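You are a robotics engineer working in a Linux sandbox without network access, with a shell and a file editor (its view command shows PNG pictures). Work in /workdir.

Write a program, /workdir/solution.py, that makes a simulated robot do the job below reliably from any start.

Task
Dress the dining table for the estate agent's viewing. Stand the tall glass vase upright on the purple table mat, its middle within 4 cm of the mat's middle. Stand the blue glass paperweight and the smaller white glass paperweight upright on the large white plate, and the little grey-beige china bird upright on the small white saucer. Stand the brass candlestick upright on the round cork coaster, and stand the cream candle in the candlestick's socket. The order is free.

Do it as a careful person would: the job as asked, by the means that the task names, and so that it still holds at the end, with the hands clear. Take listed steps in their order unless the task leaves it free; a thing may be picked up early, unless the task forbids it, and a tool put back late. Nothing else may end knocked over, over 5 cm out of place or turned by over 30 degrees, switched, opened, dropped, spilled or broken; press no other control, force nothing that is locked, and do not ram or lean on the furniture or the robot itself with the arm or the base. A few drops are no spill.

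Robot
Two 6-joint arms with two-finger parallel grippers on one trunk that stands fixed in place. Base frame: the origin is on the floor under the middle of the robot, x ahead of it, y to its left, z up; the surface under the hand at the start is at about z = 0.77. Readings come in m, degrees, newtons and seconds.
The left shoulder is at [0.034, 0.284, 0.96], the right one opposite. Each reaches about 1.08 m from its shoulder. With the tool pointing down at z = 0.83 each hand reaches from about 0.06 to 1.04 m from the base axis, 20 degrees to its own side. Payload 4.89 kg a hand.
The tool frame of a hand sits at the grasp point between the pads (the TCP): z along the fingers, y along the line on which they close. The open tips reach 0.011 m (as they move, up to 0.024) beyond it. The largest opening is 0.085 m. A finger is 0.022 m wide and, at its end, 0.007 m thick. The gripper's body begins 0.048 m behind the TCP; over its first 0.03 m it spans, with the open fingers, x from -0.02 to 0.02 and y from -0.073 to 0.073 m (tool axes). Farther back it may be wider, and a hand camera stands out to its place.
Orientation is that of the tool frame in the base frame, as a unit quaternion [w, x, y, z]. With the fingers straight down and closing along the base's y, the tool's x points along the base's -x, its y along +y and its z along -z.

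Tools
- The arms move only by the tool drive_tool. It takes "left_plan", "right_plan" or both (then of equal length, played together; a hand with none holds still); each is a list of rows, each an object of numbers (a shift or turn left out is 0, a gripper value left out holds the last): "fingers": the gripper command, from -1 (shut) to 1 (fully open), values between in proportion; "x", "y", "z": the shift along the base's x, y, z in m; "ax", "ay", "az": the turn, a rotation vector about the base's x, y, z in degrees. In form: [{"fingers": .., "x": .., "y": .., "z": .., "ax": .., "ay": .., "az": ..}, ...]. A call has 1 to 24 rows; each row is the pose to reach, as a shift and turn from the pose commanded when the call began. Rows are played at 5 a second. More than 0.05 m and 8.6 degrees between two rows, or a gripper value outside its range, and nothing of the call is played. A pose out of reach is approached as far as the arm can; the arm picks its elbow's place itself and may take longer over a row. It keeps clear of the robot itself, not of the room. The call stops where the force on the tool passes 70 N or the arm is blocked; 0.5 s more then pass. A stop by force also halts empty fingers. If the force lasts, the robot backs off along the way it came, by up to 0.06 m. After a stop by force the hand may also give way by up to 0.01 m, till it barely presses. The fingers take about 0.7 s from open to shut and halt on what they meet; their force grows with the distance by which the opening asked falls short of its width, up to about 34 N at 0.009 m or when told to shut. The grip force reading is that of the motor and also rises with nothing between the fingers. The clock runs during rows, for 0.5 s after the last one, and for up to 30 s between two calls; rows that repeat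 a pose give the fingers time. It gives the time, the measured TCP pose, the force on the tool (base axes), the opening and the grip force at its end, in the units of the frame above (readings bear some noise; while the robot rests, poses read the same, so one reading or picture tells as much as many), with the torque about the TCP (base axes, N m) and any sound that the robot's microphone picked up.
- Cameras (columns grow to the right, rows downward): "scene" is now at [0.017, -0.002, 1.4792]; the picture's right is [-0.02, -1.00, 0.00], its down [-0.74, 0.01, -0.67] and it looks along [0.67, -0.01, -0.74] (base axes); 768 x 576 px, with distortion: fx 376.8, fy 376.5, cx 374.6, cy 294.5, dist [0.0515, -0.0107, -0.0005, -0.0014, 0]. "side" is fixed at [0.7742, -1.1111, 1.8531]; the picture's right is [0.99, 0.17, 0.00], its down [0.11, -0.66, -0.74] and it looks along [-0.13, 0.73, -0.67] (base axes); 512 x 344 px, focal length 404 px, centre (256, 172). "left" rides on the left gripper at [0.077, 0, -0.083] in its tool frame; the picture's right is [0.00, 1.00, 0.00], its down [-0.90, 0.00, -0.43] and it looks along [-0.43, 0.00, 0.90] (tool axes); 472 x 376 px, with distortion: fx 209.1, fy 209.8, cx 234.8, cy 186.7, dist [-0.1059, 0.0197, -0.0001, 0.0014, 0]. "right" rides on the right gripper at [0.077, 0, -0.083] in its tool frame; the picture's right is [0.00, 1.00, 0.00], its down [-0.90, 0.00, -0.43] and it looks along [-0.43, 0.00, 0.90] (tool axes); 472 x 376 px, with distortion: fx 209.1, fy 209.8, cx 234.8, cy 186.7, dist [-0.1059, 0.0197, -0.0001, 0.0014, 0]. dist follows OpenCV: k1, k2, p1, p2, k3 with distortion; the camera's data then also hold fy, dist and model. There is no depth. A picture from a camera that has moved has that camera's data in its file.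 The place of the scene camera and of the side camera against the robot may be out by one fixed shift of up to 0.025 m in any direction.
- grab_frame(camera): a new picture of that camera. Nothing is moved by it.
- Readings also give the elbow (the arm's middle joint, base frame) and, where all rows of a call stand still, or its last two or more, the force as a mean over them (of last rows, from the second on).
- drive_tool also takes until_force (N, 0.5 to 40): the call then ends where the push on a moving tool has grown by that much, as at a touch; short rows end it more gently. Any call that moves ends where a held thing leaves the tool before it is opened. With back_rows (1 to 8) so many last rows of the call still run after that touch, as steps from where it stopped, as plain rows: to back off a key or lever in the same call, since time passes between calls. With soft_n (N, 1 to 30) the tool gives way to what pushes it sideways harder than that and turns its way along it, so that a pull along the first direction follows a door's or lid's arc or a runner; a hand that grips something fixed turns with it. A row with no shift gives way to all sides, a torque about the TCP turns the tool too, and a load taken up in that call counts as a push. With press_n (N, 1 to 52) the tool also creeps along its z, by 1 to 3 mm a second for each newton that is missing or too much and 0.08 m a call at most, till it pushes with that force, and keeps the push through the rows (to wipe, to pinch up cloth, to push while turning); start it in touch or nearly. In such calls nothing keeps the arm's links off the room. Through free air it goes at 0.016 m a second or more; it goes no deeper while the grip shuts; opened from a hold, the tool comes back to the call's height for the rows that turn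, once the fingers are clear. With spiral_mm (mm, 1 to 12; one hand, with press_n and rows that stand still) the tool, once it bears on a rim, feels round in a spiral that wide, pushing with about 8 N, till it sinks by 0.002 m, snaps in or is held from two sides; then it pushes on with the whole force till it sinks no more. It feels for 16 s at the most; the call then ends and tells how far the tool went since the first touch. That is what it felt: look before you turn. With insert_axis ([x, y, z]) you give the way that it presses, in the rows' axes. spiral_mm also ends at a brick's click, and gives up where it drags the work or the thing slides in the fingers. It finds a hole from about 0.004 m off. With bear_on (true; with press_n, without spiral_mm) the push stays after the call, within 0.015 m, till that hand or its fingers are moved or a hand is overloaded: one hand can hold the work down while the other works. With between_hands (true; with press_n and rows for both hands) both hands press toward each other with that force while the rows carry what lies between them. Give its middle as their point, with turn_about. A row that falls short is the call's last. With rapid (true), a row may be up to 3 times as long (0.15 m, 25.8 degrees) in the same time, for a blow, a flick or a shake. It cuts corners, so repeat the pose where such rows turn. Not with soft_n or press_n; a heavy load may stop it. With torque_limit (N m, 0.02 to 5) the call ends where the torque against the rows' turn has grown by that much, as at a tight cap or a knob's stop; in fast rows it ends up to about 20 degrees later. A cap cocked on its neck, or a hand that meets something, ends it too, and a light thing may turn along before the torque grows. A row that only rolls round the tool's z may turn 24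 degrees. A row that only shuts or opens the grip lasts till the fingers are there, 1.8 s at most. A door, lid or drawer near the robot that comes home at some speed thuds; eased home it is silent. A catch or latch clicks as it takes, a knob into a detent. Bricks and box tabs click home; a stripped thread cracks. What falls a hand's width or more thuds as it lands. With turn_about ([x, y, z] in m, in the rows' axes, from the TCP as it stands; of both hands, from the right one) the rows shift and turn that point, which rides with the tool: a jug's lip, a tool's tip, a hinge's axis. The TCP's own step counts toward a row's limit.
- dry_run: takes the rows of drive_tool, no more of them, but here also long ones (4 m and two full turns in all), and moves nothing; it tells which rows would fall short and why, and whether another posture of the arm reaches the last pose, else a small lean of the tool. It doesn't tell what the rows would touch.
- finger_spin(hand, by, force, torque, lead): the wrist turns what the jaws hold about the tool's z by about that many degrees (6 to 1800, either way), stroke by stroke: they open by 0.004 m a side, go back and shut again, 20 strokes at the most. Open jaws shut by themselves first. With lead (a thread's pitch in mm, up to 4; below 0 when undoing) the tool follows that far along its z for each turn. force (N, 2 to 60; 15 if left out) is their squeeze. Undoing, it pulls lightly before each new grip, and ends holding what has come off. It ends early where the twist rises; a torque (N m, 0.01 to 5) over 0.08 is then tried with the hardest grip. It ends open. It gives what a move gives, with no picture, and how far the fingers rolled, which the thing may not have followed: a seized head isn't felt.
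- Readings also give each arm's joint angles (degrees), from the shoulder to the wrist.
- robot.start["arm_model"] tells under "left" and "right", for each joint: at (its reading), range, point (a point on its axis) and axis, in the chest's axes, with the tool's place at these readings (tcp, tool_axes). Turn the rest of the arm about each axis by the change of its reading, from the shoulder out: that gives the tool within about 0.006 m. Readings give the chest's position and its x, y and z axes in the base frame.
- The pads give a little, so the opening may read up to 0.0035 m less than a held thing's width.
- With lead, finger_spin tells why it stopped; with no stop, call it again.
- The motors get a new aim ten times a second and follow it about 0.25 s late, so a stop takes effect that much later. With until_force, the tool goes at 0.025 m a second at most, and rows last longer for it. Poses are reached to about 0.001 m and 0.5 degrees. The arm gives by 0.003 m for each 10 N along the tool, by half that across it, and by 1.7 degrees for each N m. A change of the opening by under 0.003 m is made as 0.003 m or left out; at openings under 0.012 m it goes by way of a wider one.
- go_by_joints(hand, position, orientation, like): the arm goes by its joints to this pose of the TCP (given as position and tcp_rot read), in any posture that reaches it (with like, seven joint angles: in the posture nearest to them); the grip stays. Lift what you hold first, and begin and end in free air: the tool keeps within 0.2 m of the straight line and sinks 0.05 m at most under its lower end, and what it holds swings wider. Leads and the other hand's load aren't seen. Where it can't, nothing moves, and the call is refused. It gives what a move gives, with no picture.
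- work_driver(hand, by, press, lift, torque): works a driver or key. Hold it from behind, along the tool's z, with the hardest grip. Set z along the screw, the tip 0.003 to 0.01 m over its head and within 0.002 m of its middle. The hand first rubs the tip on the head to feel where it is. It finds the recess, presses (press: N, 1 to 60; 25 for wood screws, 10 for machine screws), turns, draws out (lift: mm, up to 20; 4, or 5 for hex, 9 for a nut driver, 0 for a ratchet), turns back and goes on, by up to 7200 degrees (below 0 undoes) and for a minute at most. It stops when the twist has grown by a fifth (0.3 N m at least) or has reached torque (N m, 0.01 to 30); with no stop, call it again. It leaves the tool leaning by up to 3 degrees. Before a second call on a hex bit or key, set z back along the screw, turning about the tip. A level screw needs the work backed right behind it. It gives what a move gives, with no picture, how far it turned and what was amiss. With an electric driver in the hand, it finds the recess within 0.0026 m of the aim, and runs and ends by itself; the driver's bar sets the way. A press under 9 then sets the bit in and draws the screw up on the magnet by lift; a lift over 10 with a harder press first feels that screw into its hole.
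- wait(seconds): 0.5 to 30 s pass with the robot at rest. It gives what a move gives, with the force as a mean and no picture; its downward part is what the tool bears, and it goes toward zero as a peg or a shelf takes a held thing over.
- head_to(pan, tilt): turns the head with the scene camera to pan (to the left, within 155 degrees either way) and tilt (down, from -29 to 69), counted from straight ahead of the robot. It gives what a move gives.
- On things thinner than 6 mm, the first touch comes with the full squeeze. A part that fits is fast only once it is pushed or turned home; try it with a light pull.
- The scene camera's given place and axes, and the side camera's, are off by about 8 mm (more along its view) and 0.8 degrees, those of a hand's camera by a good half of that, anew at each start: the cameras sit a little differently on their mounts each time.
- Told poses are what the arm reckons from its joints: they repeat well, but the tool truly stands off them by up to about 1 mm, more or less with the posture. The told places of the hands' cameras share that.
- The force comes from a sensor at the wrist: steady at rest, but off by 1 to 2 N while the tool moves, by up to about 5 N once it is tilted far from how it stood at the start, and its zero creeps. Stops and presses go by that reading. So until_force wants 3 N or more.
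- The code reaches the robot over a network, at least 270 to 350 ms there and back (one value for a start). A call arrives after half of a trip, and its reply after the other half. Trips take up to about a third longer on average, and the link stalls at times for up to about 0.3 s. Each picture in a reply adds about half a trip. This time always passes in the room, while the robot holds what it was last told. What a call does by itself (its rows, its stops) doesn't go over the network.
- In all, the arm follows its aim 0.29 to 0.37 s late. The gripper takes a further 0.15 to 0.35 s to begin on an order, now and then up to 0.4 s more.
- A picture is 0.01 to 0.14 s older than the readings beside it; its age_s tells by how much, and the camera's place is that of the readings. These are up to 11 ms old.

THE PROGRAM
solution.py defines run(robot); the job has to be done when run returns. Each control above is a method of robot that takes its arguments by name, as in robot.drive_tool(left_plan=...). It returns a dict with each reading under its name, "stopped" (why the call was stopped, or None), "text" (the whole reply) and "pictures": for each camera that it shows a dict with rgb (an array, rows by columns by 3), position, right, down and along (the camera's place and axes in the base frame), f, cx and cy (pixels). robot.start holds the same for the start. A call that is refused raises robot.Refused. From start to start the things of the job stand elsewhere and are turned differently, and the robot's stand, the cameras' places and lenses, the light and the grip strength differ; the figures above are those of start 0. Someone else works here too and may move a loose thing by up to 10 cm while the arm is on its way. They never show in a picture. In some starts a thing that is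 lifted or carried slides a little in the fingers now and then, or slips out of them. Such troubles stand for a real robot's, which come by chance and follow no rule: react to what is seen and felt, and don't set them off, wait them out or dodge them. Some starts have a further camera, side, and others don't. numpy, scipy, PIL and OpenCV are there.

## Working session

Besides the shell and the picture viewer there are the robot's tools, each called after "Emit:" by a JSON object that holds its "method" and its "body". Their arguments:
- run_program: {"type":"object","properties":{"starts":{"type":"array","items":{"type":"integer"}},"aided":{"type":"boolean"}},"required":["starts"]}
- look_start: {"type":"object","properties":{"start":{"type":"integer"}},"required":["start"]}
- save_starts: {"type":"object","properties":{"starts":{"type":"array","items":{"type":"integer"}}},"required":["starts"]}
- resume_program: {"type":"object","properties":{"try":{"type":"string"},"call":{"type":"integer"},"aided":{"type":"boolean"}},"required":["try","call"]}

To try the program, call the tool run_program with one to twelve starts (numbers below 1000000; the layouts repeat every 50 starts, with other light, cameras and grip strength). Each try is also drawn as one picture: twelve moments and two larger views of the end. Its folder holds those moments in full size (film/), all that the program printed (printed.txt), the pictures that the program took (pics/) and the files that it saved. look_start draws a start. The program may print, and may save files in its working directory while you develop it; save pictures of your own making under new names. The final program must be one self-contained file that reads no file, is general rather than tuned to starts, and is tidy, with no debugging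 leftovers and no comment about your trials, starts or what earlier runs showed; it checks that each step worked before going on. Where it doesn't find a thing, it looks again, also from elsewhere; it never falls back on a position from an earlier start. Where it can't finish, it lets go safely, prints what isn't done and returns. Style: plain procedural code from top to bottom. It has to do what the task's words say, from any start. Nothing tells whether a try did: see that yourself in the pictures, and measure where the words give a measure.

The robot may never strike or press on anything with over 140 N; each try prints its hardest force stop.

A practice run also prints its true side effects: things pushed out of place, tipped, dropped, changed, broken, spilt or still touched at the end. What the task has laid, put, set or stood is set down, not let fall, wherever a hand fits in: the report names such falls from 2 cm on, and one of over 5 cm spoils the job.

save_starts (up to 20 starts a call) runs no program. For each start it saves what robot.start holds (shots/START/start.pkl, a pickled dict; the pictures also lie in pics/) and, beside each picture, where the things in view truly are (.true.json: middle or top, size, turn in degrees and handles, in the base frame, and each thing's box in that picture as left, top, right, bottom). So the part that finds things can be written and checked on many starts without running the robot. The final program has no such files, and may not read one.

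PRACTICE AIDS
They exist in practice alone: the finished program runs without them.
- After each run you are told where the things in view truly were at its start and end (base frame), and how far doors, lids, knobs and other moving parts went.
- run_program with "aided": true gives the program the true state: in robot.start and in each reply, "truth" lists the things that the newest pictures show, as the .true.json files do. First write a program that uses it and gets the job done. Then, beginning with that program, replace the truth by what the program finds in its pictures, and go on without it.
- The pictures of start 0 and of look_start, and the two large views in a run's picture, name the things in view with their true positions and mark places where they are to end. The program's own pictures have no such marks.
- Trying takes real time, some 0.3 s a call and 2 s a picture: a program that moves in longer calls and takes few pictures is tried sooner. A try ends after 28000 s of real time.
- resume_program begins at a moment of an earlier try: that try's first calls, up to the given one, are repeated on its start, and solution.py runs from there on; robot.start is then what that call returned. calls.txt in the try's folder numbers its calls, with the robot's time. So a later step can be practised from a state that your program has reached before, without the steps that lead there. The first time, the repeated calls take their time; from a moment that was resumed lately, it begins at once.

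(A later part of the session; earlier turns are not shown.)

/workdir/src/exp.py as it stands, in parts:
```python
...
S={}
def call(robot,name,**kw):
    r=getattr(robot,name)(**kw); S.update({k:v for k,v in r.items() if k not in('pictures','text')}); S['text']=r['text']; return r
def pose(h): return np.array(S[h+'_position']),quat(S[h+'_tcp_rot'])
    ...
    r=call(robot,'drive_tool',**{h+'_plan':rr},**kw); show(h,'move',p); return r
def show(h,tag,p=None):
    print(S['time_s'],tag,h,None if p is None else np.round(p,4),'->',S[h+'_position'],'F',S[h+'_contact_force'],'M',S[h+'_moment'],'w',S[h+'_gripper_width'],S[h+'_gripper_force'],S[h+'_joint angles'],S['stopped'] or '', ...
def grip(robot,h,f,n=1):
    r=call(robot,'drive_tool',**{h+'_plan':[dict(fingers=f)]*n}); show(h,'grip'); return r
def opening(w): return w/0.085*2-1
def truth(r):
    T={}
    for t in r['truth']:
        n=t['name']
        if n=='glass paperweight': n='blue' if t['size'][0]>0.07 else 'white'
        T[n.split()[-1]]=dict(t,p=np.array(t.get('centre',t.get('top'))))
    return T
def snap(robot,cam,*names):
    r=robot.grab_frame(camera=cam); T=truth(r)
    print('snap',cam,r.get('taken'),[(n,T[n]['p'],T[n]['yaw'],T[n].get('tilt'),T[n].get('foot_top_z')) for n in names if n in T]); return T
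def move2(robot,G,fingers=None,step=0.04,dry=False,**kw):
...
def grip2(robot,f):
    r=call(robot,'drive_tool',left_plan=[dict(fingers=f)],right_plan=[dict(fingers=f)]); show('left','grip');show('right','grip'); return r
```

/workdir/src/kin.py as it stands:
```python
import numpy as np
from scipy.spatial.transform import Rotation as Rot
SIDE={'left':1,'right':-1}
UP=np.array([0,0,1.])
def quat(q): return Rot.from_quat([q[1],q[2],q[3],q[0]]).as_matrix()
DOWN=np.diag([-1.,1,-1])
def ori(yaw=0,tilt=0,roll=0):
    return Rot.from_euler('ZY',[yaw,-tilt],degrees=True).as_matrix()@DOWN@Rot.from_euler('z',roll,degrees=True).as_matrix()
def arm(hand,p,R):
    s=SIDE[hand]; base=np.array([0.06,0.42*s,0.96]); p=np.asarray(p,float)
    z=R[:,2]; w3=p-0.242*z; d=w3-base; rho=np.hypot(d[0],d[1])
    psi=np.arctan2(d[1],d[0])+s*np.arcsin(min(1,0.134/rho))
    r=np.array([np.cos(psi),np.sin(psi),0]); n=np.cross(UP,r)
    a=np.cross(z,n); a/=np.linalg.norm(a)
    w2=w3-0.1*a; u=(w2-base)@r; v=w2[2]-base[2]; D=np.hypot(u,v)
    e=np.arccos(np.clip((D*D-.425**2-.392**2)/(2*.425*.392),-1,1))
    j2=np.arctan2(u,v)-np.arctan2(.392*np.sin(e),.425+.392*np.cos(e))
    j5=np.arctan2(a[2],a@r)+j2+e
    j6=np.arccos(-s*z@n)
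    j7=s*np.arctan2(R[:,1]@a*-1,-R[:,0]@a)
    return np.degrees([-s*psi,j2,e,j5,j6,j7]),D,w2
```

```bash
cd /workdir; cut -c1-420 $(ls -d runs/* | tail -1)/printed.txt
```

```text
1.4 move2 left [0.5 0.2 1.2] -> [0.5, 0.2005, 1.2003] F [0.0, 0.2, 0.5] M [-0.04, 0.01, 0.0] w 0.0304 0.1 [10.6, -2.0, 0.0, 83.6, 81.6, 89.8, 10.5]  []
1.4 move2 right [ 0.5 -0.2  1.2] -> [0.4998, -0.2, 1.1998] F [-0.8, 0.5, -0.2] M [-0.06, -0.09, 0.01] w 0.0304 0.1 [10.8, -2.0, 0.0, 83.6, 81.7, 90.0, 10.8]  []
0 90
dry {'stopped': None, 'text': 'every row is in reach', 'every row is in reach': '', 'truth': [{'name': 'tall glass vase', 'centre': [0.768, -0.009, 0.939], 'size': [0.122, 0.122, 0.338], 'yaw': 25.0, 'tilt': 0, 'foot_top_z': [0.77, 1.108]}, {'name': 'table mat', 'centre': [0.99, -0.04, 0.773], 'size': [0.29, 0.215, 0.006], 'yaw': -90.0, 'tilt': 0, 'foot_top_z': [0.77, 0.776]}, {'name': 'glass paperweight', 'centre': 
5 88
dry {'stopped': None, 'text': 'every row is in reach', 'every row is in reach': '', 'truth': [{'name': 'tall glass vase', 'centre': [0.768, -0.009, 0.939], 'size': [0.122, 0.122, 0.338], 'yaw': 25.0, 'tilt': 0, 'foot_top_z': [0.77, 1.108]}, {'name': 'table mat', 'centre': [0.99, -0.04, 0.773], 'size': [0.29, 0.215, 0.006], 'yaw': -90.0, 'tilt': 0, 'foot_top_z': [0.77, 0.776]}, {'name': 'glass paperweight', 'centre': 
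10 85
dry {'stopped': None, 'text': 'every row is in reach', 'every row is in reach': '', 'truth': [{'name': 'tall glass vase', 'centre': [0.768, -0.009, 0.939], 'size': [0.122, 0.122, 0.338], 'yaw': 25.0, 'tilt': 0, 'foot_top_z': [0.77, 1.108]}, {'name': 'table mat', 'centre': [0.99, -0.04, 0.773], 'size': [0.29, 0.215, 0.006], 'yaw': -90.0, 'tilt': 0, 'foot_top_z': [0.77, 0.776]}, {'name': 'glass paperweight', 'centre': 
15 80
dry {'stopped': None, 'text': 'every row is in reach', 'every row is in reach': '', 'truth': [{'name': 'tall glass vase', 'centre': [0.768, -0.009, 0.939], 'size': [0.122, 0.122, 0.338], 'yaw': 25.0, 'tilt': 0, 'foot_top_z': [0.77, 1.108]}, {'name': 'table mat', 'centre': [0.99, -0.04, 0.773], 'size': [0.29, 0.215, 0.006], 'yaw': -90.0, 'tilt': 0, 'foot_top_z': [0.77, 0.776]}, {'name': 'glass paperweight', 'centre': 
20 75
dry {'stopped': None, 'text': 'every row is in reach', 'every row is in reach': '', 'truth': [{'name': 'tall glass vase', 'centre': [0.768, -0.009, 0.939], 'size': [0.122, 0.122, 0.338], 'yaw': 25.0, 'tilt': 0, 'foot_top_z': [0.77, 1.108]}, {'name': 'table mat', 'centre': [0.99, -0.04, 0.773], 'size': [0.29, 0.215, 0.006], 'yaw': -90.0, 'tilt': 0, 'foot_top_z': [0.77, 0.776]}, {'name': 'glass paperweight', 'centre': 
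6.0 move2 left [0.7531 0.0522 1.1659] -> [0.7528, 0.0522, 1.1651] F [0.3, 0.7, 4.5] M [0.04, 0.54, -0.04] w 0.0304 0.0 [19.3, 21.2, 0.0, 90.7, 169.7, 93.8, 2.5]  []
6.0 move2 right [ 0.7531 -0.0702  1.1659] -> [0.7529, -0.0707, 1.1658] F [-2.3, -1.6, 1.7] M [0.07, -0.01, 0.11] w 0.0304 0.1 [17.5, 20.0, 0.0, 92.4, 170.3, 92.3, 1.2]  []
snap left  [('vase', array([ 0.768, -0.009,  0.939]), 25.0, 0, [0.77, 1.108])]
9.1 move2 left [0.7776 0.0457 1.1   ] -> [0.7783, 0.0448, 1.102] F [1.3, -1.0, 7.6] M [0.08, 0.67, 0.06] w 0.0307 0.5 [19.2, 28.2, 0.0, 90.7, 176.7, 93.6, 2.5]  []
9.1 move2 right [ 0.7776 -0.0637  1.1   ] -> [0.7783, -0.0628, 1.1014] F [-1.1, -0.5, 5.8] M [0.08, 0.11, 0.09] w 0.0304 0.5 [17.5, 27.1, 0.0, 92.5, 177.7, 92.1, 1.4]  []
snap left  [('vase', array([ 0.768, -0.009,  0.939]), 25.0, 0, [0.77, 1.108])]
11.6 grip left None -> [0.7781, 0.0438, 1.1024] F [2.7, -6.1, 9.5] M [0.24, 0.79, 0.77] w 0.0147 38.2 [19.6, 28.3, 0.0, 90.4, 176.4, 95.0, 2.7]  []
11.6 grip right None -> [0.7774, -0.0609, 1.103] F [-2.0, 3.1, 8.2] M [-0.05, 0.29, -0.35] w 0.0122 38.4 [17.9, 27.0, 0.0, 92.0, 176.5, 93.2, 2.1]  []
snap scene  [('vase', array([ 0.766, -0.008,  0.939]), 27.0, 0, [0.77, 1.108])]
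14.1 move2 left [0.7776 0.0457 1.125 ] -> [0.7801, 0.046, 1.1153] F [4.9, -4.8, -6.3] M [0.64, 0.49, 0.63] w 0.0096 39.4 [19.2, 27.3, 0.0, 89.4, 174.2, 94.0, 1.4]  []
14.1 move2 right [ 0.7776 -0.0637  1.125 ] -> [0.7772, -0.064, 1.1179] F [-7.4, 3.2, -5.3] M [-0.3, -0.01, 0.08] w 0.0077 39.9 [17.1, 25.7, 0.0, 91.9, 175.6, 91.2, 0.3]  []
snap scene  [('vase', array([ 0.78 , -0.006,  0.948]), 27.0, 5, [0.773, 1.123])]
18.6 move2 left [0.9996 0.0147 1.125 ] -> [1.0001, 0.0163, 1.1223] F [10.4, -4.3, -6.4] M [0.84, 0.78, 0.6] w 0.0096 40.5 [15.8, 59.0, 0.0, 32.4, 149.0, 90.4, 0.7]  []
18.6 move2 right [ 0.9996 -0.0947  1.125 ] -> [0.9981, -0.0937, 1.1246] F [-12.8, 1.8, -4.8] M [-0.4, -0.13, 0.78] w 0.0077 39.9 [10.3, 52.0, 0.0, 45.9, 156.0, 85.2, -3.4]  []
snap scene  [('vase', array([ 1.002, -0.036,  0.955]), 27.0, 5, [0.779, 1.13])]
21.2 move2 left [0.9996 0.0147 1.095 ] -> [1.0001, 0.0164, 1.117] F [3.4, 0.1, 5.7] M [0.54, 0.66, -0.18] w 0.0096 39.9 [16.0, 59.2, 0.0, 32.9, 149.6, 91.1, 0.0] stopped in row 6 (right hand): the force on the tool changed by as much as was asked; the commanded pose now lies on the row's line, as far along as the tool got ["stopped in row 6 (right hand): the force on the tool changed by as much as was asked; the comm
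21.2 move2 right [ 0.9996 -0.0947  1.095 ] -> [0.9981, -0.0934, 1.1192] F [-2.6, -0.3, 3.4] M [-0.19, -0.24, 0.32] w 0.0077 39.9 [10.3, 52.3, 0.0, 46.5, 157.2, 85.4, -3.9] stopped in row 6 (right hand): the force on the tool changed by as much as was asked; the commanded pose now lies on the row's line, as far along as the tool got ["stopped in row 6 (right hand): the force on the tool changed by as much as was asked
snap scene  [('vase', array([ 1.002, -0.036,  0.949]), 27.0, 5, [0.774, 1.124])]
23.3 grip left None -> [0.9997, 0.0164, 1.1167] F [0.9, 2.4, 2.3] M [0.01, 0.4, -0.03] w 0.0304 1.4 [15.9, 59.1, 0.0, 33.2, 149.8, 90.8, 0.8]  []
23.3 grip right None -> [0.9982, -0.0935, 1.1193] F [-1.6, -1.5, 2.2] M [0.1, -0.02, 0.15] w 0.0304 0.2 [10.3, 52.3, 0.0, 46.6, 157.4, 85.6, -3.1]  []
25.0 move2 left [0.9751 0.0212 1.1659] -> [0.975, 0.0203, 1.167] F [-0.1, 0.2, 4.3] M [0.08, 0.49, -0.01] w 0.0301 0.1 [16.1, 53.1, 0.0, 37.7, 148.9, 90.9, 0.8]  []
25.0 move2 right [ 0.9751 -0.1012  1.1659] -> [0.9743, -0.1016, 1.1659] F [-3.0, -2.1, 2.0] M [0.1, -0.03, 0.15] w 0.0304 0.0 [10.2, 46.7, 0.0, 49.5, 154.1, 85.7, -2.7]  []
snap scene  [('vase', array([ 1.014, -0.03 ,  0.945]), 32.0, 0, [0.776, 1.114])]
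```

```bash
cd /workdir; python3 - <<'E'
s=open('src/exp.py').read()
i=s.index('def show'); j=s.index('def grip(')
s=s[:i]+'''def show(h,tag,p=None):
    print(S['time_s'],tag,h[0],'' if p is None else np.round((np.array(S[h+'_position'])-p)*1000,1),S[h+'_position'],'F',S[h+'_contact_force'],'M',S[h+'_moment'],'w',S[h+'_gripper_width'],S[h+'_gripper_force'],(S['stopped'] or '')[:70],[l[:150] for l in S['text'].split('\\n') if not l.startswith(('left','right','chest','head','time','stopped'))] or '')
def tr(*names):
    T=truth(S); print('   TRUE',[(n,T[n]['p'].tolist(),T[n]['yaw'],T[n].get('tilt'),T[n].get('foot_top_z')) for n in names if n in T]); return T
'''+s[j:]
open('src/exp.py','w').write(s)
E
cat > e1.py <<'E'
def run(robot):
    S.update(robot.start); T=truth(robot.start)
    move2(robot,{h:(np.array([0.5,0.2*s,1.2]),pose(h)[1]) for h,s in SIDE.items()},fingers=opening(0.028))
    for al,lean,tilt,dx,dy,deep in((18,0,45,-0.008,0.057,0.008),(10,10,45,-0.006,0.057,0.008),(0,18,45,-0.006,0.058,0.008),(10,10,45,-0.006,0.057,0.014),(8,0,45,-0.006,0.057,0.008)):
        v=truth(S)['vase']['p']
        def G(c,dz=0,back=0):
            out={}
            for h,s in SIDE.items():
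                R=Rot.from_euler('ZX',[-s*al,-s*lean],degrees=True).as_matrix()@ori(0,tilt)
                out[h]=(np.array([c[0]+dx,c[1]+s*dy,1.108-deep+dz])-back*R[:,2],R)
            return out
        print('=====',al,lean,tilt,dx,dy,deep,np.round(G(v)['left'][1][:,2],2))
        move2(robot,G(v,0.035,0.0))
        move2(robot,G(v),step=0.01); tr('vase')
        grip2(robot,-1); tr('vase')
        move2(robot,G(v,0.025),step=0.005); tr('vase')
        if al==10 and deep==0.008: snap(robot,'side','vase');snap(robot,'scene','vase')
        move2(robot,G(v,-0.01),step=0.003,until_force=9); tr('vase')
        grip2(robot,opening(0.028)); tr('vase')
        move2(robot,G(v,0.035,0.0),step=0.02); tr('vase')
E
cat src/kin.py src/exp.py e1.py > solution.py
```

```text
(no output)
```

Emit:
{"method": "run_program", "body": {"starts": [1], "aided": true}}

```text
start 1: the program ran to its end; ended at 70 s after 38 calls; force stops 0; side effects: none; picture: runs/007_start1/film.png
truly, at the start (base frame, m): tall glass vase middle [0.768, -0.009, 0.939], turned 25.0 degrees; table mat middle [0.99, -0.04, 0.773], turned -90.0 degrees; glass paperweight middle [0.724, -0.57, 0.805], turned -2.0 degrees; dinner plate middle [0.88, -0.34, 0.782], turned -90.0 degrees; glass paperweight middle [0.626, -0.414, 0.793], turned 122.0 degrees; china bird middle [0.595, -0.092, 0.796], turned 144.0 degrees; saucer middle [0.932, 0.356, 0.78], turned 171.0 degrees; brass candlestick middle [0.838, 0.184, 0.84], turned -89.0 degrees; coaster middle [0.603, 0.052, 0.773], turned 106.0 degrees; dinner candle middle [0.623, 0.26, 0.78], turned -90.0 degrees; left candlestick's socket top [0.838, 0.184, 0.882], turned -89.0 degrees
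truly, at the end (base frame, m): tall glass vase middle [0.754, -0.01, 0.939], turned 62.0 degrees; table mat middle [0.99, -0.04, 0.773], turned -90.0 degrees; glass paperweight middle [0.724, -0.57, 0.805], turned -2.0 degrees; dinner plate middle [0.88, -0.34, 0.782], turned -90.0 degrees; glass paperweight middle [0.626, -0.414, 0.793], turned 122.0 degrees; china bird middle [0.595, -0.092, 0.796], turned 144.0 degrees; saucer middle [0.932, 0.356, 0.78], turned 171.0 degrees; brass candlestick middle [0.838, 0.184, 0.84], turned -89.0 degrees; coaster middle [0.603, 0.052, 0.773], turned 106.0 degrees; dinner candle middle [0.623, 0.26, 0.78], turned -90.0 degrees; left candlestick's socket top [0.838, 0.184, 0.882], turned -89.0 degrees
] F [-0.8, -4.0, 0.4] M [0.04, -0.1, 0.04] w 0.0288 1.4  
   TRUE [('vase', [0.752, -0.013, 0.939], 59.0, 1, [0.77, 1.109])]
56.5 move2 l [-1.4  1.7  0.1] [0.7496, 0.0567, 1.1291] F [0.1, 0.4, 3.1] M [0.06, 0.3, -0.04] w 0.0282 0.1  
56.5 move2 r [-0.1  0.5  0.1] [0.7509, -0.0585, 1.1291] F [-1.4, -3.6, 0.0] M [0.03, -0.07, 0.04] w 0.0288 1.2  
   TRUE [('vase', [0.752, -0.011, 0.94], 59.0, 1, [0.769, 1.111])]
===== 8 0 45 -0.006 0.057 0.008 [ 0.7  -0.1  -0.71]
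57.9 move2 l [0.2 1.2 0.5] [0.7462, 0.0472, 1.1355] F [-0.2, 5.0, 2.6] M [-0.3, 0.24, -0.28] w 0.0282 0.0  
57.9 move2 r [-0.7 -0.8  1.4] [0.7453, -0.0688, 1.1364] F [-2.8, -4.7, 1.3] M [0.31, -0.14, 0.23] w 0.0285 0.0  
59.7 move2 l [0.7 0.8 1.3] [0.7467, 0.0468, 1.1013] F [1.4, 7.4, 7.3] M [-0.43, 0.32, -0.35] w 0.0282 0.1  
59.7 move2 r [ 0.2 -1.   2.1] [0.7462, -0.069, 1.1021] F [-2.4, -10.9, 5.1] M [0.86, 0.12, 0.62] w 0.0285 0.1  
   TRUE [('vase', [0.752, -0.014, 0.939], 59.0, 0, [0.77, 1.109])]
61.6 grip l  [0.7457, 0.045, 1.1015] F [0.1, 0.9, 6.7] M [-0.82, 0.35, -0.41] w 0.0157 36.4  
61.6 grip r  [0.7472, -0.0668, 1.1037] F [2.6, -3.6, 8.1] M [0.93, -0.19, 0.34] w 0.0109 37.2  
   TRUE [('vase', [0.75, -0.011, 0.94], 63.0, 1, [0.77, 1.11])]
63.5 move2 l [ 0.2 -1.2 -6.5] [0.7462, 0.0448, 1.1185] F [-3.7, -5.0, -4.8] M [2.0, 0.8, 2.05] w 0.0109 35.0  
63.5 move2 r [ 1.4  0.2 -9.6] [0.7474, -0.0678, 1.1154] F [1.8, -3.6, -3.0] M [-0.75, 0.0, -1.43] w 0.009 39.6  
   TRUE [('vase', [0.744, -0.008, 0.951], 64.0, 1, [0.78, 1.122])]
64.5 move2 l [-0.2 -0.1 24.1] [0.7458, 0.0459, 1.1141] F [0.6, -4.7, -5.9] M [0.27, 0.41, 0.66] w 0.0093 39.0 stopped in row 1 (left hand): the force on the tool changed by as much 
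64.5 move2 r [ 1.6  0.4 23.7] [0.7476, -0.0676, 1.1137] F [-3.3, 3.3, -4.3] M [-0.35, 0.17, -0.49] w 0.0077 40.0 stopped in row 1 (left hand): the force on the tool changed by as much 
   TRUE [('vase', [0.749, -0.01, 0.945], 63.0, 1, [0.774, 1.116])]
68.1 grip l  [0.7482, 0.048, 1.1115] F [0.5, 4.9, 2.9] M [-0.26, 0.33, -0.19] w 0.0282 0.1  
68.1 grip r  [0.7476, -0.0689, 1.1112] F [-2.3, -6.3, 2.3] M [0.42, -0.01, 0.37] w 0.0282 0.0  
   TRUE [('vase', [0.754, -0.01, 0.939], 62.0, 0, [0.77, 1.108])]
69.6 move2 l [-2.3 -0.1  5.6] [0.7437, 0.0459, 1.1406] F [-1.2, 6.3, -1.6] M [-0.15, -0.03, -0.42] w 0.0282 0.1  
69.6 move2 r [-0.3 -0.4  8.5] [0.7457, -0.0684, 1.1435] F [-0.2, -7.9, 5.3] M [0.71, 0.22, 0.37] w 0.0282 0.0  
   TRUE [('vase', [0.754, -0.01, 0.939], 62.0, 0, [0.77, 1.108])]
```

```bash
cd /workdir; cut -c1-200 $(ls -d runs/* | tail -1)/printed.txt | sed 's/\[0\.[0-9]*, -\?0\.[0-9]*, 1\.[0-9]*\] F/F/'
```

```text
1.4 move2 l [0.  0.5 0.3] F [0.0, 0.2, 0.5] M [-0.04, 0.01, 0.0] w 0.0285 0.1  
1.4 move2 r [-0.2  0.  -0.2] F [-0.8, 0.5, -0.3] M [-0.05, -0.09, 0.01] w 0.0285 0.1  
===== 18 0 45 -0.008 0.057 0.008 [ 0.67 -0.22 -0.71]
4.1 move2 l [ 0.4 -0.7 -0.9] F [0.3, 0.6, 3.0] M [0.01, 0.31, -0.03] w 0.0285 0.0  
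4.1 move2 r [ 0.2  0.  -0.6] F [-1.1, -1.6, 1.1] M [0.11, -0.04, 0.13] w 0.0285 0.1  
5.8 move2 l [-0.5 -0.4  5.1] F [3.1, -3.2, 12.2] M [-0.05, 0.61, 0.09] w 0.0288 1.7  
5.8 move2 r [0.3 0.5 4.1] F [-0.2, 1.8, 8.1] M [0.08, 0.17, -0.02] w 0.0288 0.9  
   TRUE [('vase', [0.768, -0.009, 0.939], 25.0, 0, [0.77, 1.108])]
7.8 grip l  F [3.8, -8.5, 4.9] M [0.82, 0.26, 0.76] w 0.0112 38.6  
7.8 grip r  F [-1.3, 10.3, 9.9] M [-0.11, -0.11, -0.44] w 0.0083 39.8  
   TRUE [('vase', [0.748, -0.004, 0.94], 44.0, 1, [0.77, 1.11])]
9.7 move2 l [  0.9  -2.9 -10.4] F [4.9, -15.7, -11.5] M [1.06, 0.55, 1.1] w 0.0112 38.3  
9.7 move2 r [ 0.   1.8 -5.7] F [-5.7, 13.9, -1.1] M [-0.19, -0.45, -0.52] w 0.0083 39.5  
   TRUE [('vase', [0.748, -0.008, 0.955], 44.0, 1, [0.785, 1.124])]
12.2 move2 l [ 0.6 -1.2 10.5] F [5.0, -1.5, 4.7] M [0.71, 0.54, 0.71] w 0.0093 39.2 stopped in row 8 (right hand): the force on the tool changed by as muc 
12.2 move2 r [-1.3  3.8 14.4] F [-2.4, 4.7, 0.4] M [0.0, -0.93, -0.46] w 0.0083 39.4 stopped in row 8 (right hand): the force on the tool changed by as muc 
   TRUE [('vase', [0.748, -0.005, 0.94], 44.0, 1, [0.77, 1.109])]
14.9 grip l  F [0.8, 0.4, 2.6] M [0.03, 0.33, -0.04] w 0.0275 0.0  
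14.9 grip r  F [-1.9, -1.5, 1.7] M [0.1, -0.06, 0.1] w 0.0282 0.0  
   TRUE [('vase', [0.749, -0.004, 0.939], 43.0, 0, [0.77, 1.108])]
16.2 move2 l [-0.4 -0.3 -0.6] F [0.8, 0.5, 3.6] M [0.02, 0.42, -0.02] w 0.0275 0.0  
16.2 move2 r [ 1.6 -1.7  0.2] F [-1.2, -1.3, 0.9] M [0.11, -0.08, 0.07] w 0.0282 0.1  
   TRUE [('vase', [0.749, -0.004, 0.939], 43.0, 0, [0.77, 1.108])]
===== 10 10 45 -0.006 0.057 0.008 [ 0.68 -0.24 -0.7 ]
17.6 move2 l [-0.3 -0.2  0.3] F [0.6, -0.3, 3.8] M [0.14, 0.43, 0.04] w 0.0275 0.0  
17.6 move2 r [-0.6 -0.5 -0.7] F [-1.1, -1.3, 0.9] M [0.11, -0.06, 0.09] w 0.0282 0.2  
19.4 move2 l [ 0.6 -0.1  0.2] F [0.7, 0.1, 4.1] M [0.06, 0.38, -0.02] w 0.0282 0.1  
19.4 move2 r [0.1 0.4 0.2] F [-1.5, -1.6, 1.7] M [0.11, -0.02, 0.13] w 0.0282 0.0  
   TRUE [('vase', [0.749, -0.004, 0.939], 43.0, 0, [0.77, 1.108])]
21.1 grip l  F [0.8, -1.1, 5.5] M [0.97, 0.45, 0.82] w 0.0198 34.9  
21.1 grip r  F [0.1, -0.3, 3.1] M [-0.87, 0.28, -0.88] w 0.0189 35.0  
   TRUE [('vase', [0.749, -0.004, 0.939], 44.0, 0, [0.77, 1.108])]
23.1 move2 l [ 1.   0.6 -1.3] F [0.2, -1.1, -5.3] M [1.25, 0.33, 1.18] w 0.0218 34.6  
23.1 move2 r [-0.2 -0.1 -0.9] F [-0.6, -0.2, -7.9] M [-1.13, 0.03, -1.15] w 0.0208 35.8  
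   TRUE [('vase', [0.749, -0.004, 0.962], 43.0, 1, [0.792, 1.132])]
snap side  [('vase', array([ 0.749, -0.005,  0.962]), 43.0, 1, [0.792, 1.132])]
snap scene  [('vase', array([ 0.749, -0.005,  0.962]), 43.0, 1, [0.792, 1.132])]
27.2 move2 l [-0.8  0.3 11.5] F [-0.7, -1.7, -2.3] M [1.09, 0.4, 0.9] w 0.0218 34.7 stopped in row 11 (right hand): the force on the tool changed by as mu 
27.2 move2 r [ 0.2 -0.8 11.6] F [0.7, 0.6, -4.2] M [-1.06, 0.08, -1.13] w 0.0195 35.0 stopped in row 11 (right hand): the force on the tool changed by as mu 
   TRUE [('vase', [0.749, -0.004, 0.94], 44.0, 1, [0.77, 1.11])]
29.6 grip l  F [0.1, 0.9, 2.9] M [0.0, 0.29, -0.08] w 0.0282 0.1  
29.6 grip r  F [-1.6, -1.3, 1.4] M [0.08, -0.05, 0.09] w 0.0282 0.0  
   TRUE [('vase', [0.751, -0.004, 0.939], 44.0, 0, [0.77, 1.108])]
30.9 move2 l [ 0.  -0.4  0. ] F [0.3, 0.3, 2.5] M [0.05, 0.26, -0.03] w 0.0282 0.1  
30.9 move2 r [ 0.4  1.4 -0.8] F [-1.5, -1.6, 1.1] M [0.12, -0.08, 0.11] w 0.0282 0.1  
   TRUE [('vase', [0.751, -0.004, 0.939], 44.0, 0, [0.77, 1.108])]
===== 0 18 45 -0.006 0.058 0.008 [ 0.71 -0.22 -0.67]
32.3 move2 l [ 0.  -0.4  0.5] F [0.4, 0.0, 3.0] M [0.06, 0.35, 0.0] w 0.0282 0.1  
32.3 move2 r [0.1 0.1 0.5] F [-1.9, -1.4, 1.4] M [0.09, -0.08, 0.09] w 0.0282 0.1  
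34.0 move2 l [ 0.   0.6 -0.4] F [-0.2, 0.2, 4.2] M [0.08, 0.42, 0.03] w 0.0282 0.2  
34.0 move2 r [-0.2  0.1 -0.2] F [-1.7, -1.6, 1.5] M [0.12, -0.05, 0.13] w 0.0282 0.1  
   TRUE [('vase', [0.751, -0.004, 0.939], 44.0, 0, [0.77, 1.108])]
35.8 grip l  F [-0.2, 2.9, 6.2] M [0.71, 0.62, 0.3] w 0.0179 38.4  
35.8 grip r  F [-0.5, -5.0, 2.1] M [-0.64, 0.32, -0.26] w 0.0166 38.0  
   TRUE [('vase', [0.751, -0.004, 0.939], 44.0, 0, [0.77, 1.108])]
37.7 move2 l [ 0.9  1.1 -6.3] F [-1.0, 6.5, -4.8] M [1.18, 0.43, 0.69] w 0.0176 38.0  
37.7 move2 r [ 0.9 -2.1 -6.7] F [-1.1, -7.5, -8.1] M [-1.16, -0.1, -0.82] w 0.0163 38.3  
   TRUE [('vase', [0.755, -0.004, 0.957], 44.0, 1, [0.787, 1.128])]
40.5 move2 l [ 0.5  1.8 11.8] F [1.0, -1.4, 5.0] M [0.8, 0.5, 0.46] w 0.0166 38.4 stopped in row 10 (left hand): the force on the tool changed by as muc 
40.5 move2 r [ 0.7 -1.5 11.4] F [-1.6, -0.1, 1.1] M [-0.75, 0.08, -0.36] w 0.0154 38.7 stopped in row 10 (left hand): the force on the tool changed by as muc 
   TRUE [('vase', [0.755, -0.004, 0.94], 44.0, 1, [0.769, 1.111])]
42.1 grip l  F [0.3, 0.5, 3.1] M [-0.01, 0.36, -0.04] w 0.0285 0.0  
42.1 grip r  F [-2.7, -1.1, 1.0] M [0.08, -0.17, 0.05] w 0.0282 0.0  
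   TRUE [('vase', [0.757, -0.002, 0.939], 45.0, 0, [0.77, 1.108])]
43.4 move2 l [0.3 0.1 0.2] F [1.0, 0.5, 3.2] M [0.03, 0.41, -0.06] w 0.0285 0.1  
43.4 move2 r [-0.2  0.5  0. ] F [-1.9, -1.3, 1.5] M [0.08, -0.08, 0.06] w 0.0282 0.1  
   TRUE [('vase', [0.757, -0.002, 0.939], 45.0, 0, [0.77, 1.108])]
===== 10 10 45 -0.006 0.057 0.014 [ 0.68 -0.24 -0.7 ]
44.8 move2 l [-0.2 -0.3 -0.4] F [0.2, 0.3, 3.5] M [0.08, 0.35, 0.01] w 0.0285 0.1  
44.8 move2 r [-0.2 -0.1  0.5] F [-1.8, -1.6, 1.1] M [0.12, -0.12, 0.11] w 0.0282 0.1  
46.5 move2 l [-0.1 -0.5  5.3] F [1.7, -1.1, 11.7] M [0.03, 0.58, 0.1] w 0.0288 1.1  
46.5 move2 r [-0.2 -0.3  4.7] F [0.4, -0.3, 10.1] M [0.17, 0.18, 0.04] w 0.0285 1.6  
   TRUE [('vase', [0.757, -0.002, 0.939], 45.0, 0, [0.77, 1.108])]
48.1 grip l  F [2.2, -2.7, 13.5] M [0.56, 0.67, 0.38] w 0.0224 33.9  
48.1 grip r  F [0.6, 1.7, 11.6] M [-0.48, 0.29, -0.34] w 0.0221 33.9  
   TRUE [('vase', [0.756, -0.002, 0.939], 45.0, 0, [0.77, 1.108])]
50.9 move2 l [ 1.   1.  -7.6] F [1.5, -0.6, 3.1] M [0.56, 0.39, -0.11] w 0.009 39.6 stopped in row 5 (left hand): the held thing left the tool; the comman 
50.9 move2 r [  3.2  -1.5 -11.8] F [-1.8, -1.2, -5.7] M [-0.56, -0.21, 0.23] w 0.0112 39.2 stopped in row 5 (left hand): the held thing left the tool; the comman 
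   TRUE [('vase', [0.749, -0.009, 0.941], 59.0, 3, [0.769, 1.114])]
52.7 move2 l [ 0.   0.3 27.5] F [1.3, -3.6, 3.3] M [0.45, -0.13, -0.16] w 0.009 39.6 stopped in row 5 (left hand): the force on the tool changed by as much 
52.7 move2 r [ 2.5 -2.  23.2] F [-1.0, -1.2, 3.1] M [-0.67, 0.3, 0.27] w 0.0109 39.2 stopped in row 5 (left hand): the force on the tool changed by as much 
   TRUE [('vase', [0.748, -0.009, 0.941], 59.0, 3, [0.769, 1.114])]
55.1 grip l  F [0.1, 0.2, 3.5] M [0.07, 0.34, 0.01] w 0.0282 0.0  
55.1 grip r  F [-0.8, -4.0, 0.4] M [0.04, -0.1, 0.04] w 0.0288 1.4  
   TRUE [('vase', [0.752, -0.013, 0.939], 59.0, 1, [0.77, 1.109])]
56.5 move2 l [-1.4  1.7  0.1] F [0.1, 0.4, 3.1] M [0.06, 0.3, -0.04] w 0.0282 0.1  
56.5 move2 r [-0.1  0.5  0.1] F [-1.4, -3.6, 0.0] M [0.03, -0.07, 0.04] w 0.0288 1.2  
   TRUE [('vase', [0.752, -0.011, 0.94], 59.0, 1, [0.769, 1.111])]
===== 8 0 45 -0.006 0.057 0.008 [ 0.7  -0.1  -0.71]
57.9 move2 l [0.2 1.2 0.5] F [-0.2, 5.0, 2.6] M [-0.3, 0.24, -0.28] w 0.0282 0.0  
57.9 move2 r [-0.7 -0.8  1.4] F [-2.8, -4.7, 1.3] M [0.31, -0.14, 0.23] w 0.0285 0.0  
59.7 move2 l [0.7 0.8 1.3] F [1.4, 7.4, 7.3] M [-0.43, 0.32, -0.35] w 0.0282 0.1  
59.7 move2 r [ 0.2 -1.   2.1] F [-2.4, -10.9, 5.1] M [0.86, 0.12, 0.62] w 0.0285 0.1  
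   TRUE [('vase', [0.752, -0.014, 0.939], 59.0, 0, [0.77, 1.109])]
61.6 grip l  F [0.1, 0.9, 6.7] M [-0.82, 0.35, -0.41] w 0.0157 36.4  
61.6 grip r  F [2.6, -3.6, 8.1] M [0.93, -0.19, 0.34] w 0.0109 37.2  
   TRUE [('vase', [0.75, -0.011, 0.94], 63.0, 1, [0.77, 1.11])]
63.5 move2 l [ 0.2 -1.2 -6.5] F [-3.7, -5.0, -4.8] M [2.0, 0.8, 2.05] w 0.0109 35.0  
63.5 move2 r [ 1.4  0.2 -9.6] F [1.8, -3.6, -3.0] M [-0.75, 0.0, -1.43] w 0.009 39.6  
   TRUE [('vase', [0.744, -0.008, 0.951], 64.0, 1, [0.78, 1.122])]
64.5 move2 l [-0.2 -0.1 24.1] F [0.6, -4.7, -5.9] M [0.27, 0.41, 0.66] w 0.0093 39.0 stopped in row 1 (left hand): the force on the tool changed by as much 
64.5 move2 r [ 1.6  0.4 23.7] F [-3.3, 3.3, -4.3] M [-0.35, 0.17, -0.49] w 0.0077 40.0 stopped in row 1 (left hand): the force on the tool changed by as much 
   TRUE [('vase', [0.749, -0.01, 0.945], 63.0, 1, [0.774, 1.116])]
68.1 grip l  F [0.5, 4.9, 2.9] M [-0.26, 0.33, -0.19] w 0.0282 0.1  
68.1 grip r  F [-2.3, -6.3, 2.3] M [0.42, -0.01, 0.37] w 0.0282 0.0  
   TRUE [('vase', [0.754, -0.01, 0.939], 62.0, 0, [0.77, 1.108])]
69.6 move2 l [-2.3 -0.1  5.6] F [-1.2, 6.3, -1.6] M [-0.15, -0.03, -0.42] w 0.0282 0.1  
69.6 move2 r [-0.3 -0.4  8.5] F [-0.2, -7.9, 5.3] M [0.71, 0.22, 0.37] w 0.0282 0.0  
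   TRUE [('vase', [0.754, -0.01, 0.939], 62.0, 0, [0.77, 1.108])]
```

```bash
cd /workdir; cat > e1.py <<'E'
def show(*a): pass
def st(tag):
    v=truth(S)['vase']
    print(tag.ljust(8),v['p'],v['yaw'],v['tilt'],v['foot_top_z'][0],*[f"| z{S[h+'_position'][2]:.4f} y{S[h+'_position'][1]:.4f} F{S[h+'_contact_force']} w{S[h+'_gripper_width']}" for h in SIDE],(S['stopped'] or '')[:60])
def run(robot):
    S.update(robot.start); T=truth(robot.start)
    move2(robot,{h:(np.array([0.5,0.2*s,1.2]),pose(h)[1]) for h,s in SIDE.items()},fingers=opening(0.03))
    for al,tilt,be,rad,deep in((15,43,80,0.057,0.010),(18,43,74,0.057,0.012),(13,43,84,0.057,0.007)):
        v=truth(S)['vase']['p']
        def G(c,dz=0,dx=0):
            out={}
            for h,s in SIDE.items():
                R=ori(-s*al,tilt); b=np.radians(be*s)
                out[h]=(np.array([c[0]+dx+rad*np.cos(b),c[1]+rad*np.sin(b),1.108-deep+dz]),R)
            return out
        print('=====',al,tilt,be,rad,deep)
        move2(robot,G(v,0.04)); st('above')
        move2(robot,G(v),step=0.01); st('down')
        grip2(robot,-1); st('grip')
        move2(robot,G(v,0.025),step=0.005); st('lift')
        move2(robot,G(v,0.025,0.08),step=0.01); st('carry')
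        move2(robot,G(v,0.025),step=0.01); st('carry')
        move2(robot,G(v,-0.01),step=0.003,until_force=9); st('set')
        grip2(robot,opening(0.03)); st('open')
        move2(robot,G(v,0.04),step=0.02); st('up')
    v=truth(S)['vase']['p']
    def G(c,gap,dz=0,dx=0):
        out={}
        for h,s in SIDE.items():
            R=ori(-s*35,62); 
            tip=np.array([c[0]+dx,c[1]+s*(0.061+gap),1.07+dz])
            out[h]=(tip-0.024*R[:,2]+s*0.0075*R[:,1],R)
        return out
    print('===== squeeze')
    move2(robot,G(v,0.03,0.1),fingers=-1); st('above')
    move2(robot,G(v,0.015)); st('beside')
    for gap in (0.003,0.0,-0.003,-0.006):
        move2(robot,G(v,gap),step=0.003); st(f'gap{gap}')
    def rel(d,n,**kw):
        rr=[dict(zip('xyz',map(float,np.array(d)*i/n))) for i in range(1,n+1)]
        call(robot,'drive_tool',left_plan=rr,right_plan=rr,**kw)
    rel([0,0,0],6,press_n=30,between_hands=True); st('press'); print(S['text'])
    rel([0,0,0.025],6,press_n=30,between_hands=True); st('lift')
    snap(robot,'scene')
    rel([0.08,0,0],8,press_n=30,between_hands=True); st('carry')
    rel([-0.08,0,0],8); st('carry')
    rel([0,0,-0.035],10,until_force=9); st('set')
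    move2(robot,G(v,0.015),step=0.005); st('open')
E
cat src/kin.py src/exp.py e1.py > solution.py
```

```text
(no output)
```

Emit:
{"method": "run_program", "body": {"starts": [1], "aided": true}}

```text
start 1: the program ran to its end; ended at 85 s after 41 calls; force stops 0; side effects: none; picture: runs/008_start1/film.png
truly, at the start (base frame, m): tall glass vase middle [0.768, -0.009, 0.939], turned 25.0 degrees; table mat middle [0.99, -0.04, 0.773], turned -90.0 degrees; glass paperweight middle [0.724, -0.57, 0.805], turned -2.0 degrees; dinner plate middle [0.88, -0.34, 0.782], turned -90.0 degrees; glass paperweight middle [0.626, -0.414, 0.793], turned 122.0 degrees; china bird middle [0.595, -0.092, 0.796], turned 144.0 degrees; saucer middle [0.932, 0.356, 0.78], turned 171.0 degrees; brass candlestick middle [0.838, 0.184, 0.84], turned -89.0 degrees; coaster middle [0.603, 0.052, 0.773], turned 106.0 degrees; dinner candle middle [0.623, 0.26, 0.78], turned -90.0 degrees; left candlestick's socket top [0.838, 0.184, 0.882], turned -89.0 degrees
truly, at the end (base frame, m): tall glass vase middle [0.783, -0.013, 0.939], turned 23.0 degrees; table mat middle [0.99, -0.04, 0.773], turned -90.0 degrees; glass paperweight middle [0.724, -0.57, 0.805], turned -2.0 degrees; dinner plate middle [0.88, -0.34, 0.782], turned -90.0 degrees; glass paperweight middle [0.626, -0.414, 0.793], turned 122.0 degrees; china bird middle [0.595, -0.092, 0.796], turned 144.0 degrees; saucer middle [0.932, 0.356, 0.78], turned 171.0 degrees; brass candlestick middle [0.838, 0.184, 0.84], turned -89.0 degrees; coaster middle [0.603, 0.052, 0.773], turned 106.0 degrees; dinner candle middle [0.623, 0.26, 0.78], turned -90.0 degrees; left candlestick's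 socket top [0.838, 0.184, 0.882], turned -89.0 degrees
-2.7, -1.4, 1.4] w0.0 
beside   [ 0.783 -0.018  0.939] 24.0 0 0.77 | z1.0821 y0.0767 F[-0.1, 0.8, 4.4] w0.0 | z1.0811 y-0.1125 F[-2.7, -2.0, 1.8] w0.0 
gap0.003 [ 0.783 -0.018  0.939] 24.0 0 0.77 | z1.0816 y0.0647 F[0.7, 1.3, 3.7] w0.0 | z1.0813 y-0.1007 F[-2.2, -1.9, 1.0] w0.0 
gap0.0   [ 0.783 -0.018  0.939] 24.0 0 0.77 | z1.0801 y0.0618 F[0.3, 1.7, 4.0] w0.0 | z1.0814 y-0.0975 F[-2.9, -4.6, 2.6] w0.0 
gap-0.003 [ 0.783 -0.018  0.939] 24.0 0 0.77 | z1.0805 y0.0614 F[-1.3, 12.7, 0.9] w0.0 | z1.0815 y-0.0973 F[-3.2, -13.3, 1.6] w0.0 
gap-0.006 [ 0.783 -0.018  0.939] 24.0 0 0.77 | z1.0808 y0.0612 F[0.0, 27.8, 0.4] w0.0 | z1.0816 y-0.0973 F[-4.6, -28.1, 2.5] w0.0 
press    [ 0.784 -0.018  0.939] 23.0 0 0.77 | z1.0806 y0.0614 F[-0.1, 30.3, -0.5] w0.0 | z1.0816 y-0.0972 F[-3.4, -30.5, 2.6] w0.0 
time_s: 73.0
left_position: [0.771, 0.0614, 1.0806]
left_tcp_rot: [0.491, 0.254, 0.82, -0.147]
left_contact_force: [-0.1, 30.3, -0.5]
left_mean force: [-0.2, 29.78, -0.22]
left_moment: [0.37, 0.55, 0.17]
left_gripper_width: 0.0
left_gripper_force: 31.7
left_joint angles: [11.0, 27.9, 0.0, 97.3, 184.9, 69.9, -11.8]
left_elbow: [0.254, 0.3749, 1.3351]
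right_position: [0.77, -0.0972, 1.0816]
right_tcp_rot: [0.491, -0.254, 0.82, 0.148]
right_contact_force: [-3.4, -30.5, 2.6]
right_mean force: [-3.57, -29.92, 2.67]
right_moment: [0.01, -0.08, -0.17]
right_gripper_width: 0.0
right_gripper_force: 31.4
right_joint angles: [7.3, 26.1, 0.0, 100.1, 185.1, 66.8, -13.8]
right_elbow: [0.2438, -0.3891, 1.3419]
left joints allow a turn about the tool's z of: [160.0, -180.0]
right joints allow a turn about the tool's z of: [180.0, -160.0]
chest position: [0.0, -0.0001, 0.9599]
chest axes: [[1.0, 0.0, 0.0], [0.0, 1.0, 0.0], [0.0, 0.0, 1.0]]
head pan, tilt: [-5.4, 39.1]
lift     [ 0.784 -0.016  0.96 ] 24.0 1 0.79 | z1.1030 y0.0609 F[0.0, 29.6, -4.9] w0.0 | z1.1021 y-0.0974 F[-2.5, -30.5, -6.9] w0.0 
snap scene  []
carry    [ 0.864 -0.015  0.96 ] 24.0 1 0.789 | z1.1029 y0.0607 F[0.0, 27.9, -4.4] w0.0 | z1.1012 y-0.0978 F[-3.2, -28.9, -6.7] w0.0 
carry    [ 0.784 -0.014  0.96 ] 24.0 2 0.789 | z1.1035 y0.0609 F[-0.2, 30.7, -5.2] w0.0 | z1.1011 y-0.0976 F[-1.5, -31.9, -7.1] w0.0 
set      [ 0.783 -0.015  0.94 ] 24.0 1 0.77 | z1.0827 y0.0622 F[-0.9, 4.0, 4.0] w0.0 | z1.0816 y-0.0965 F[-3.2, -3.1, 1.1] w0.0 stopped in row 9 (right hand): the force on the tool changed
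open     [ 0.783 -0.013  0.939] 23.0 0 0.77 | z1.0811 y0.0755 F[0.3, 0.0, 4.2] w0.0 | z1.0815 y-0.1131 F[-2.0, -1.3, 0.8] w0.0
```

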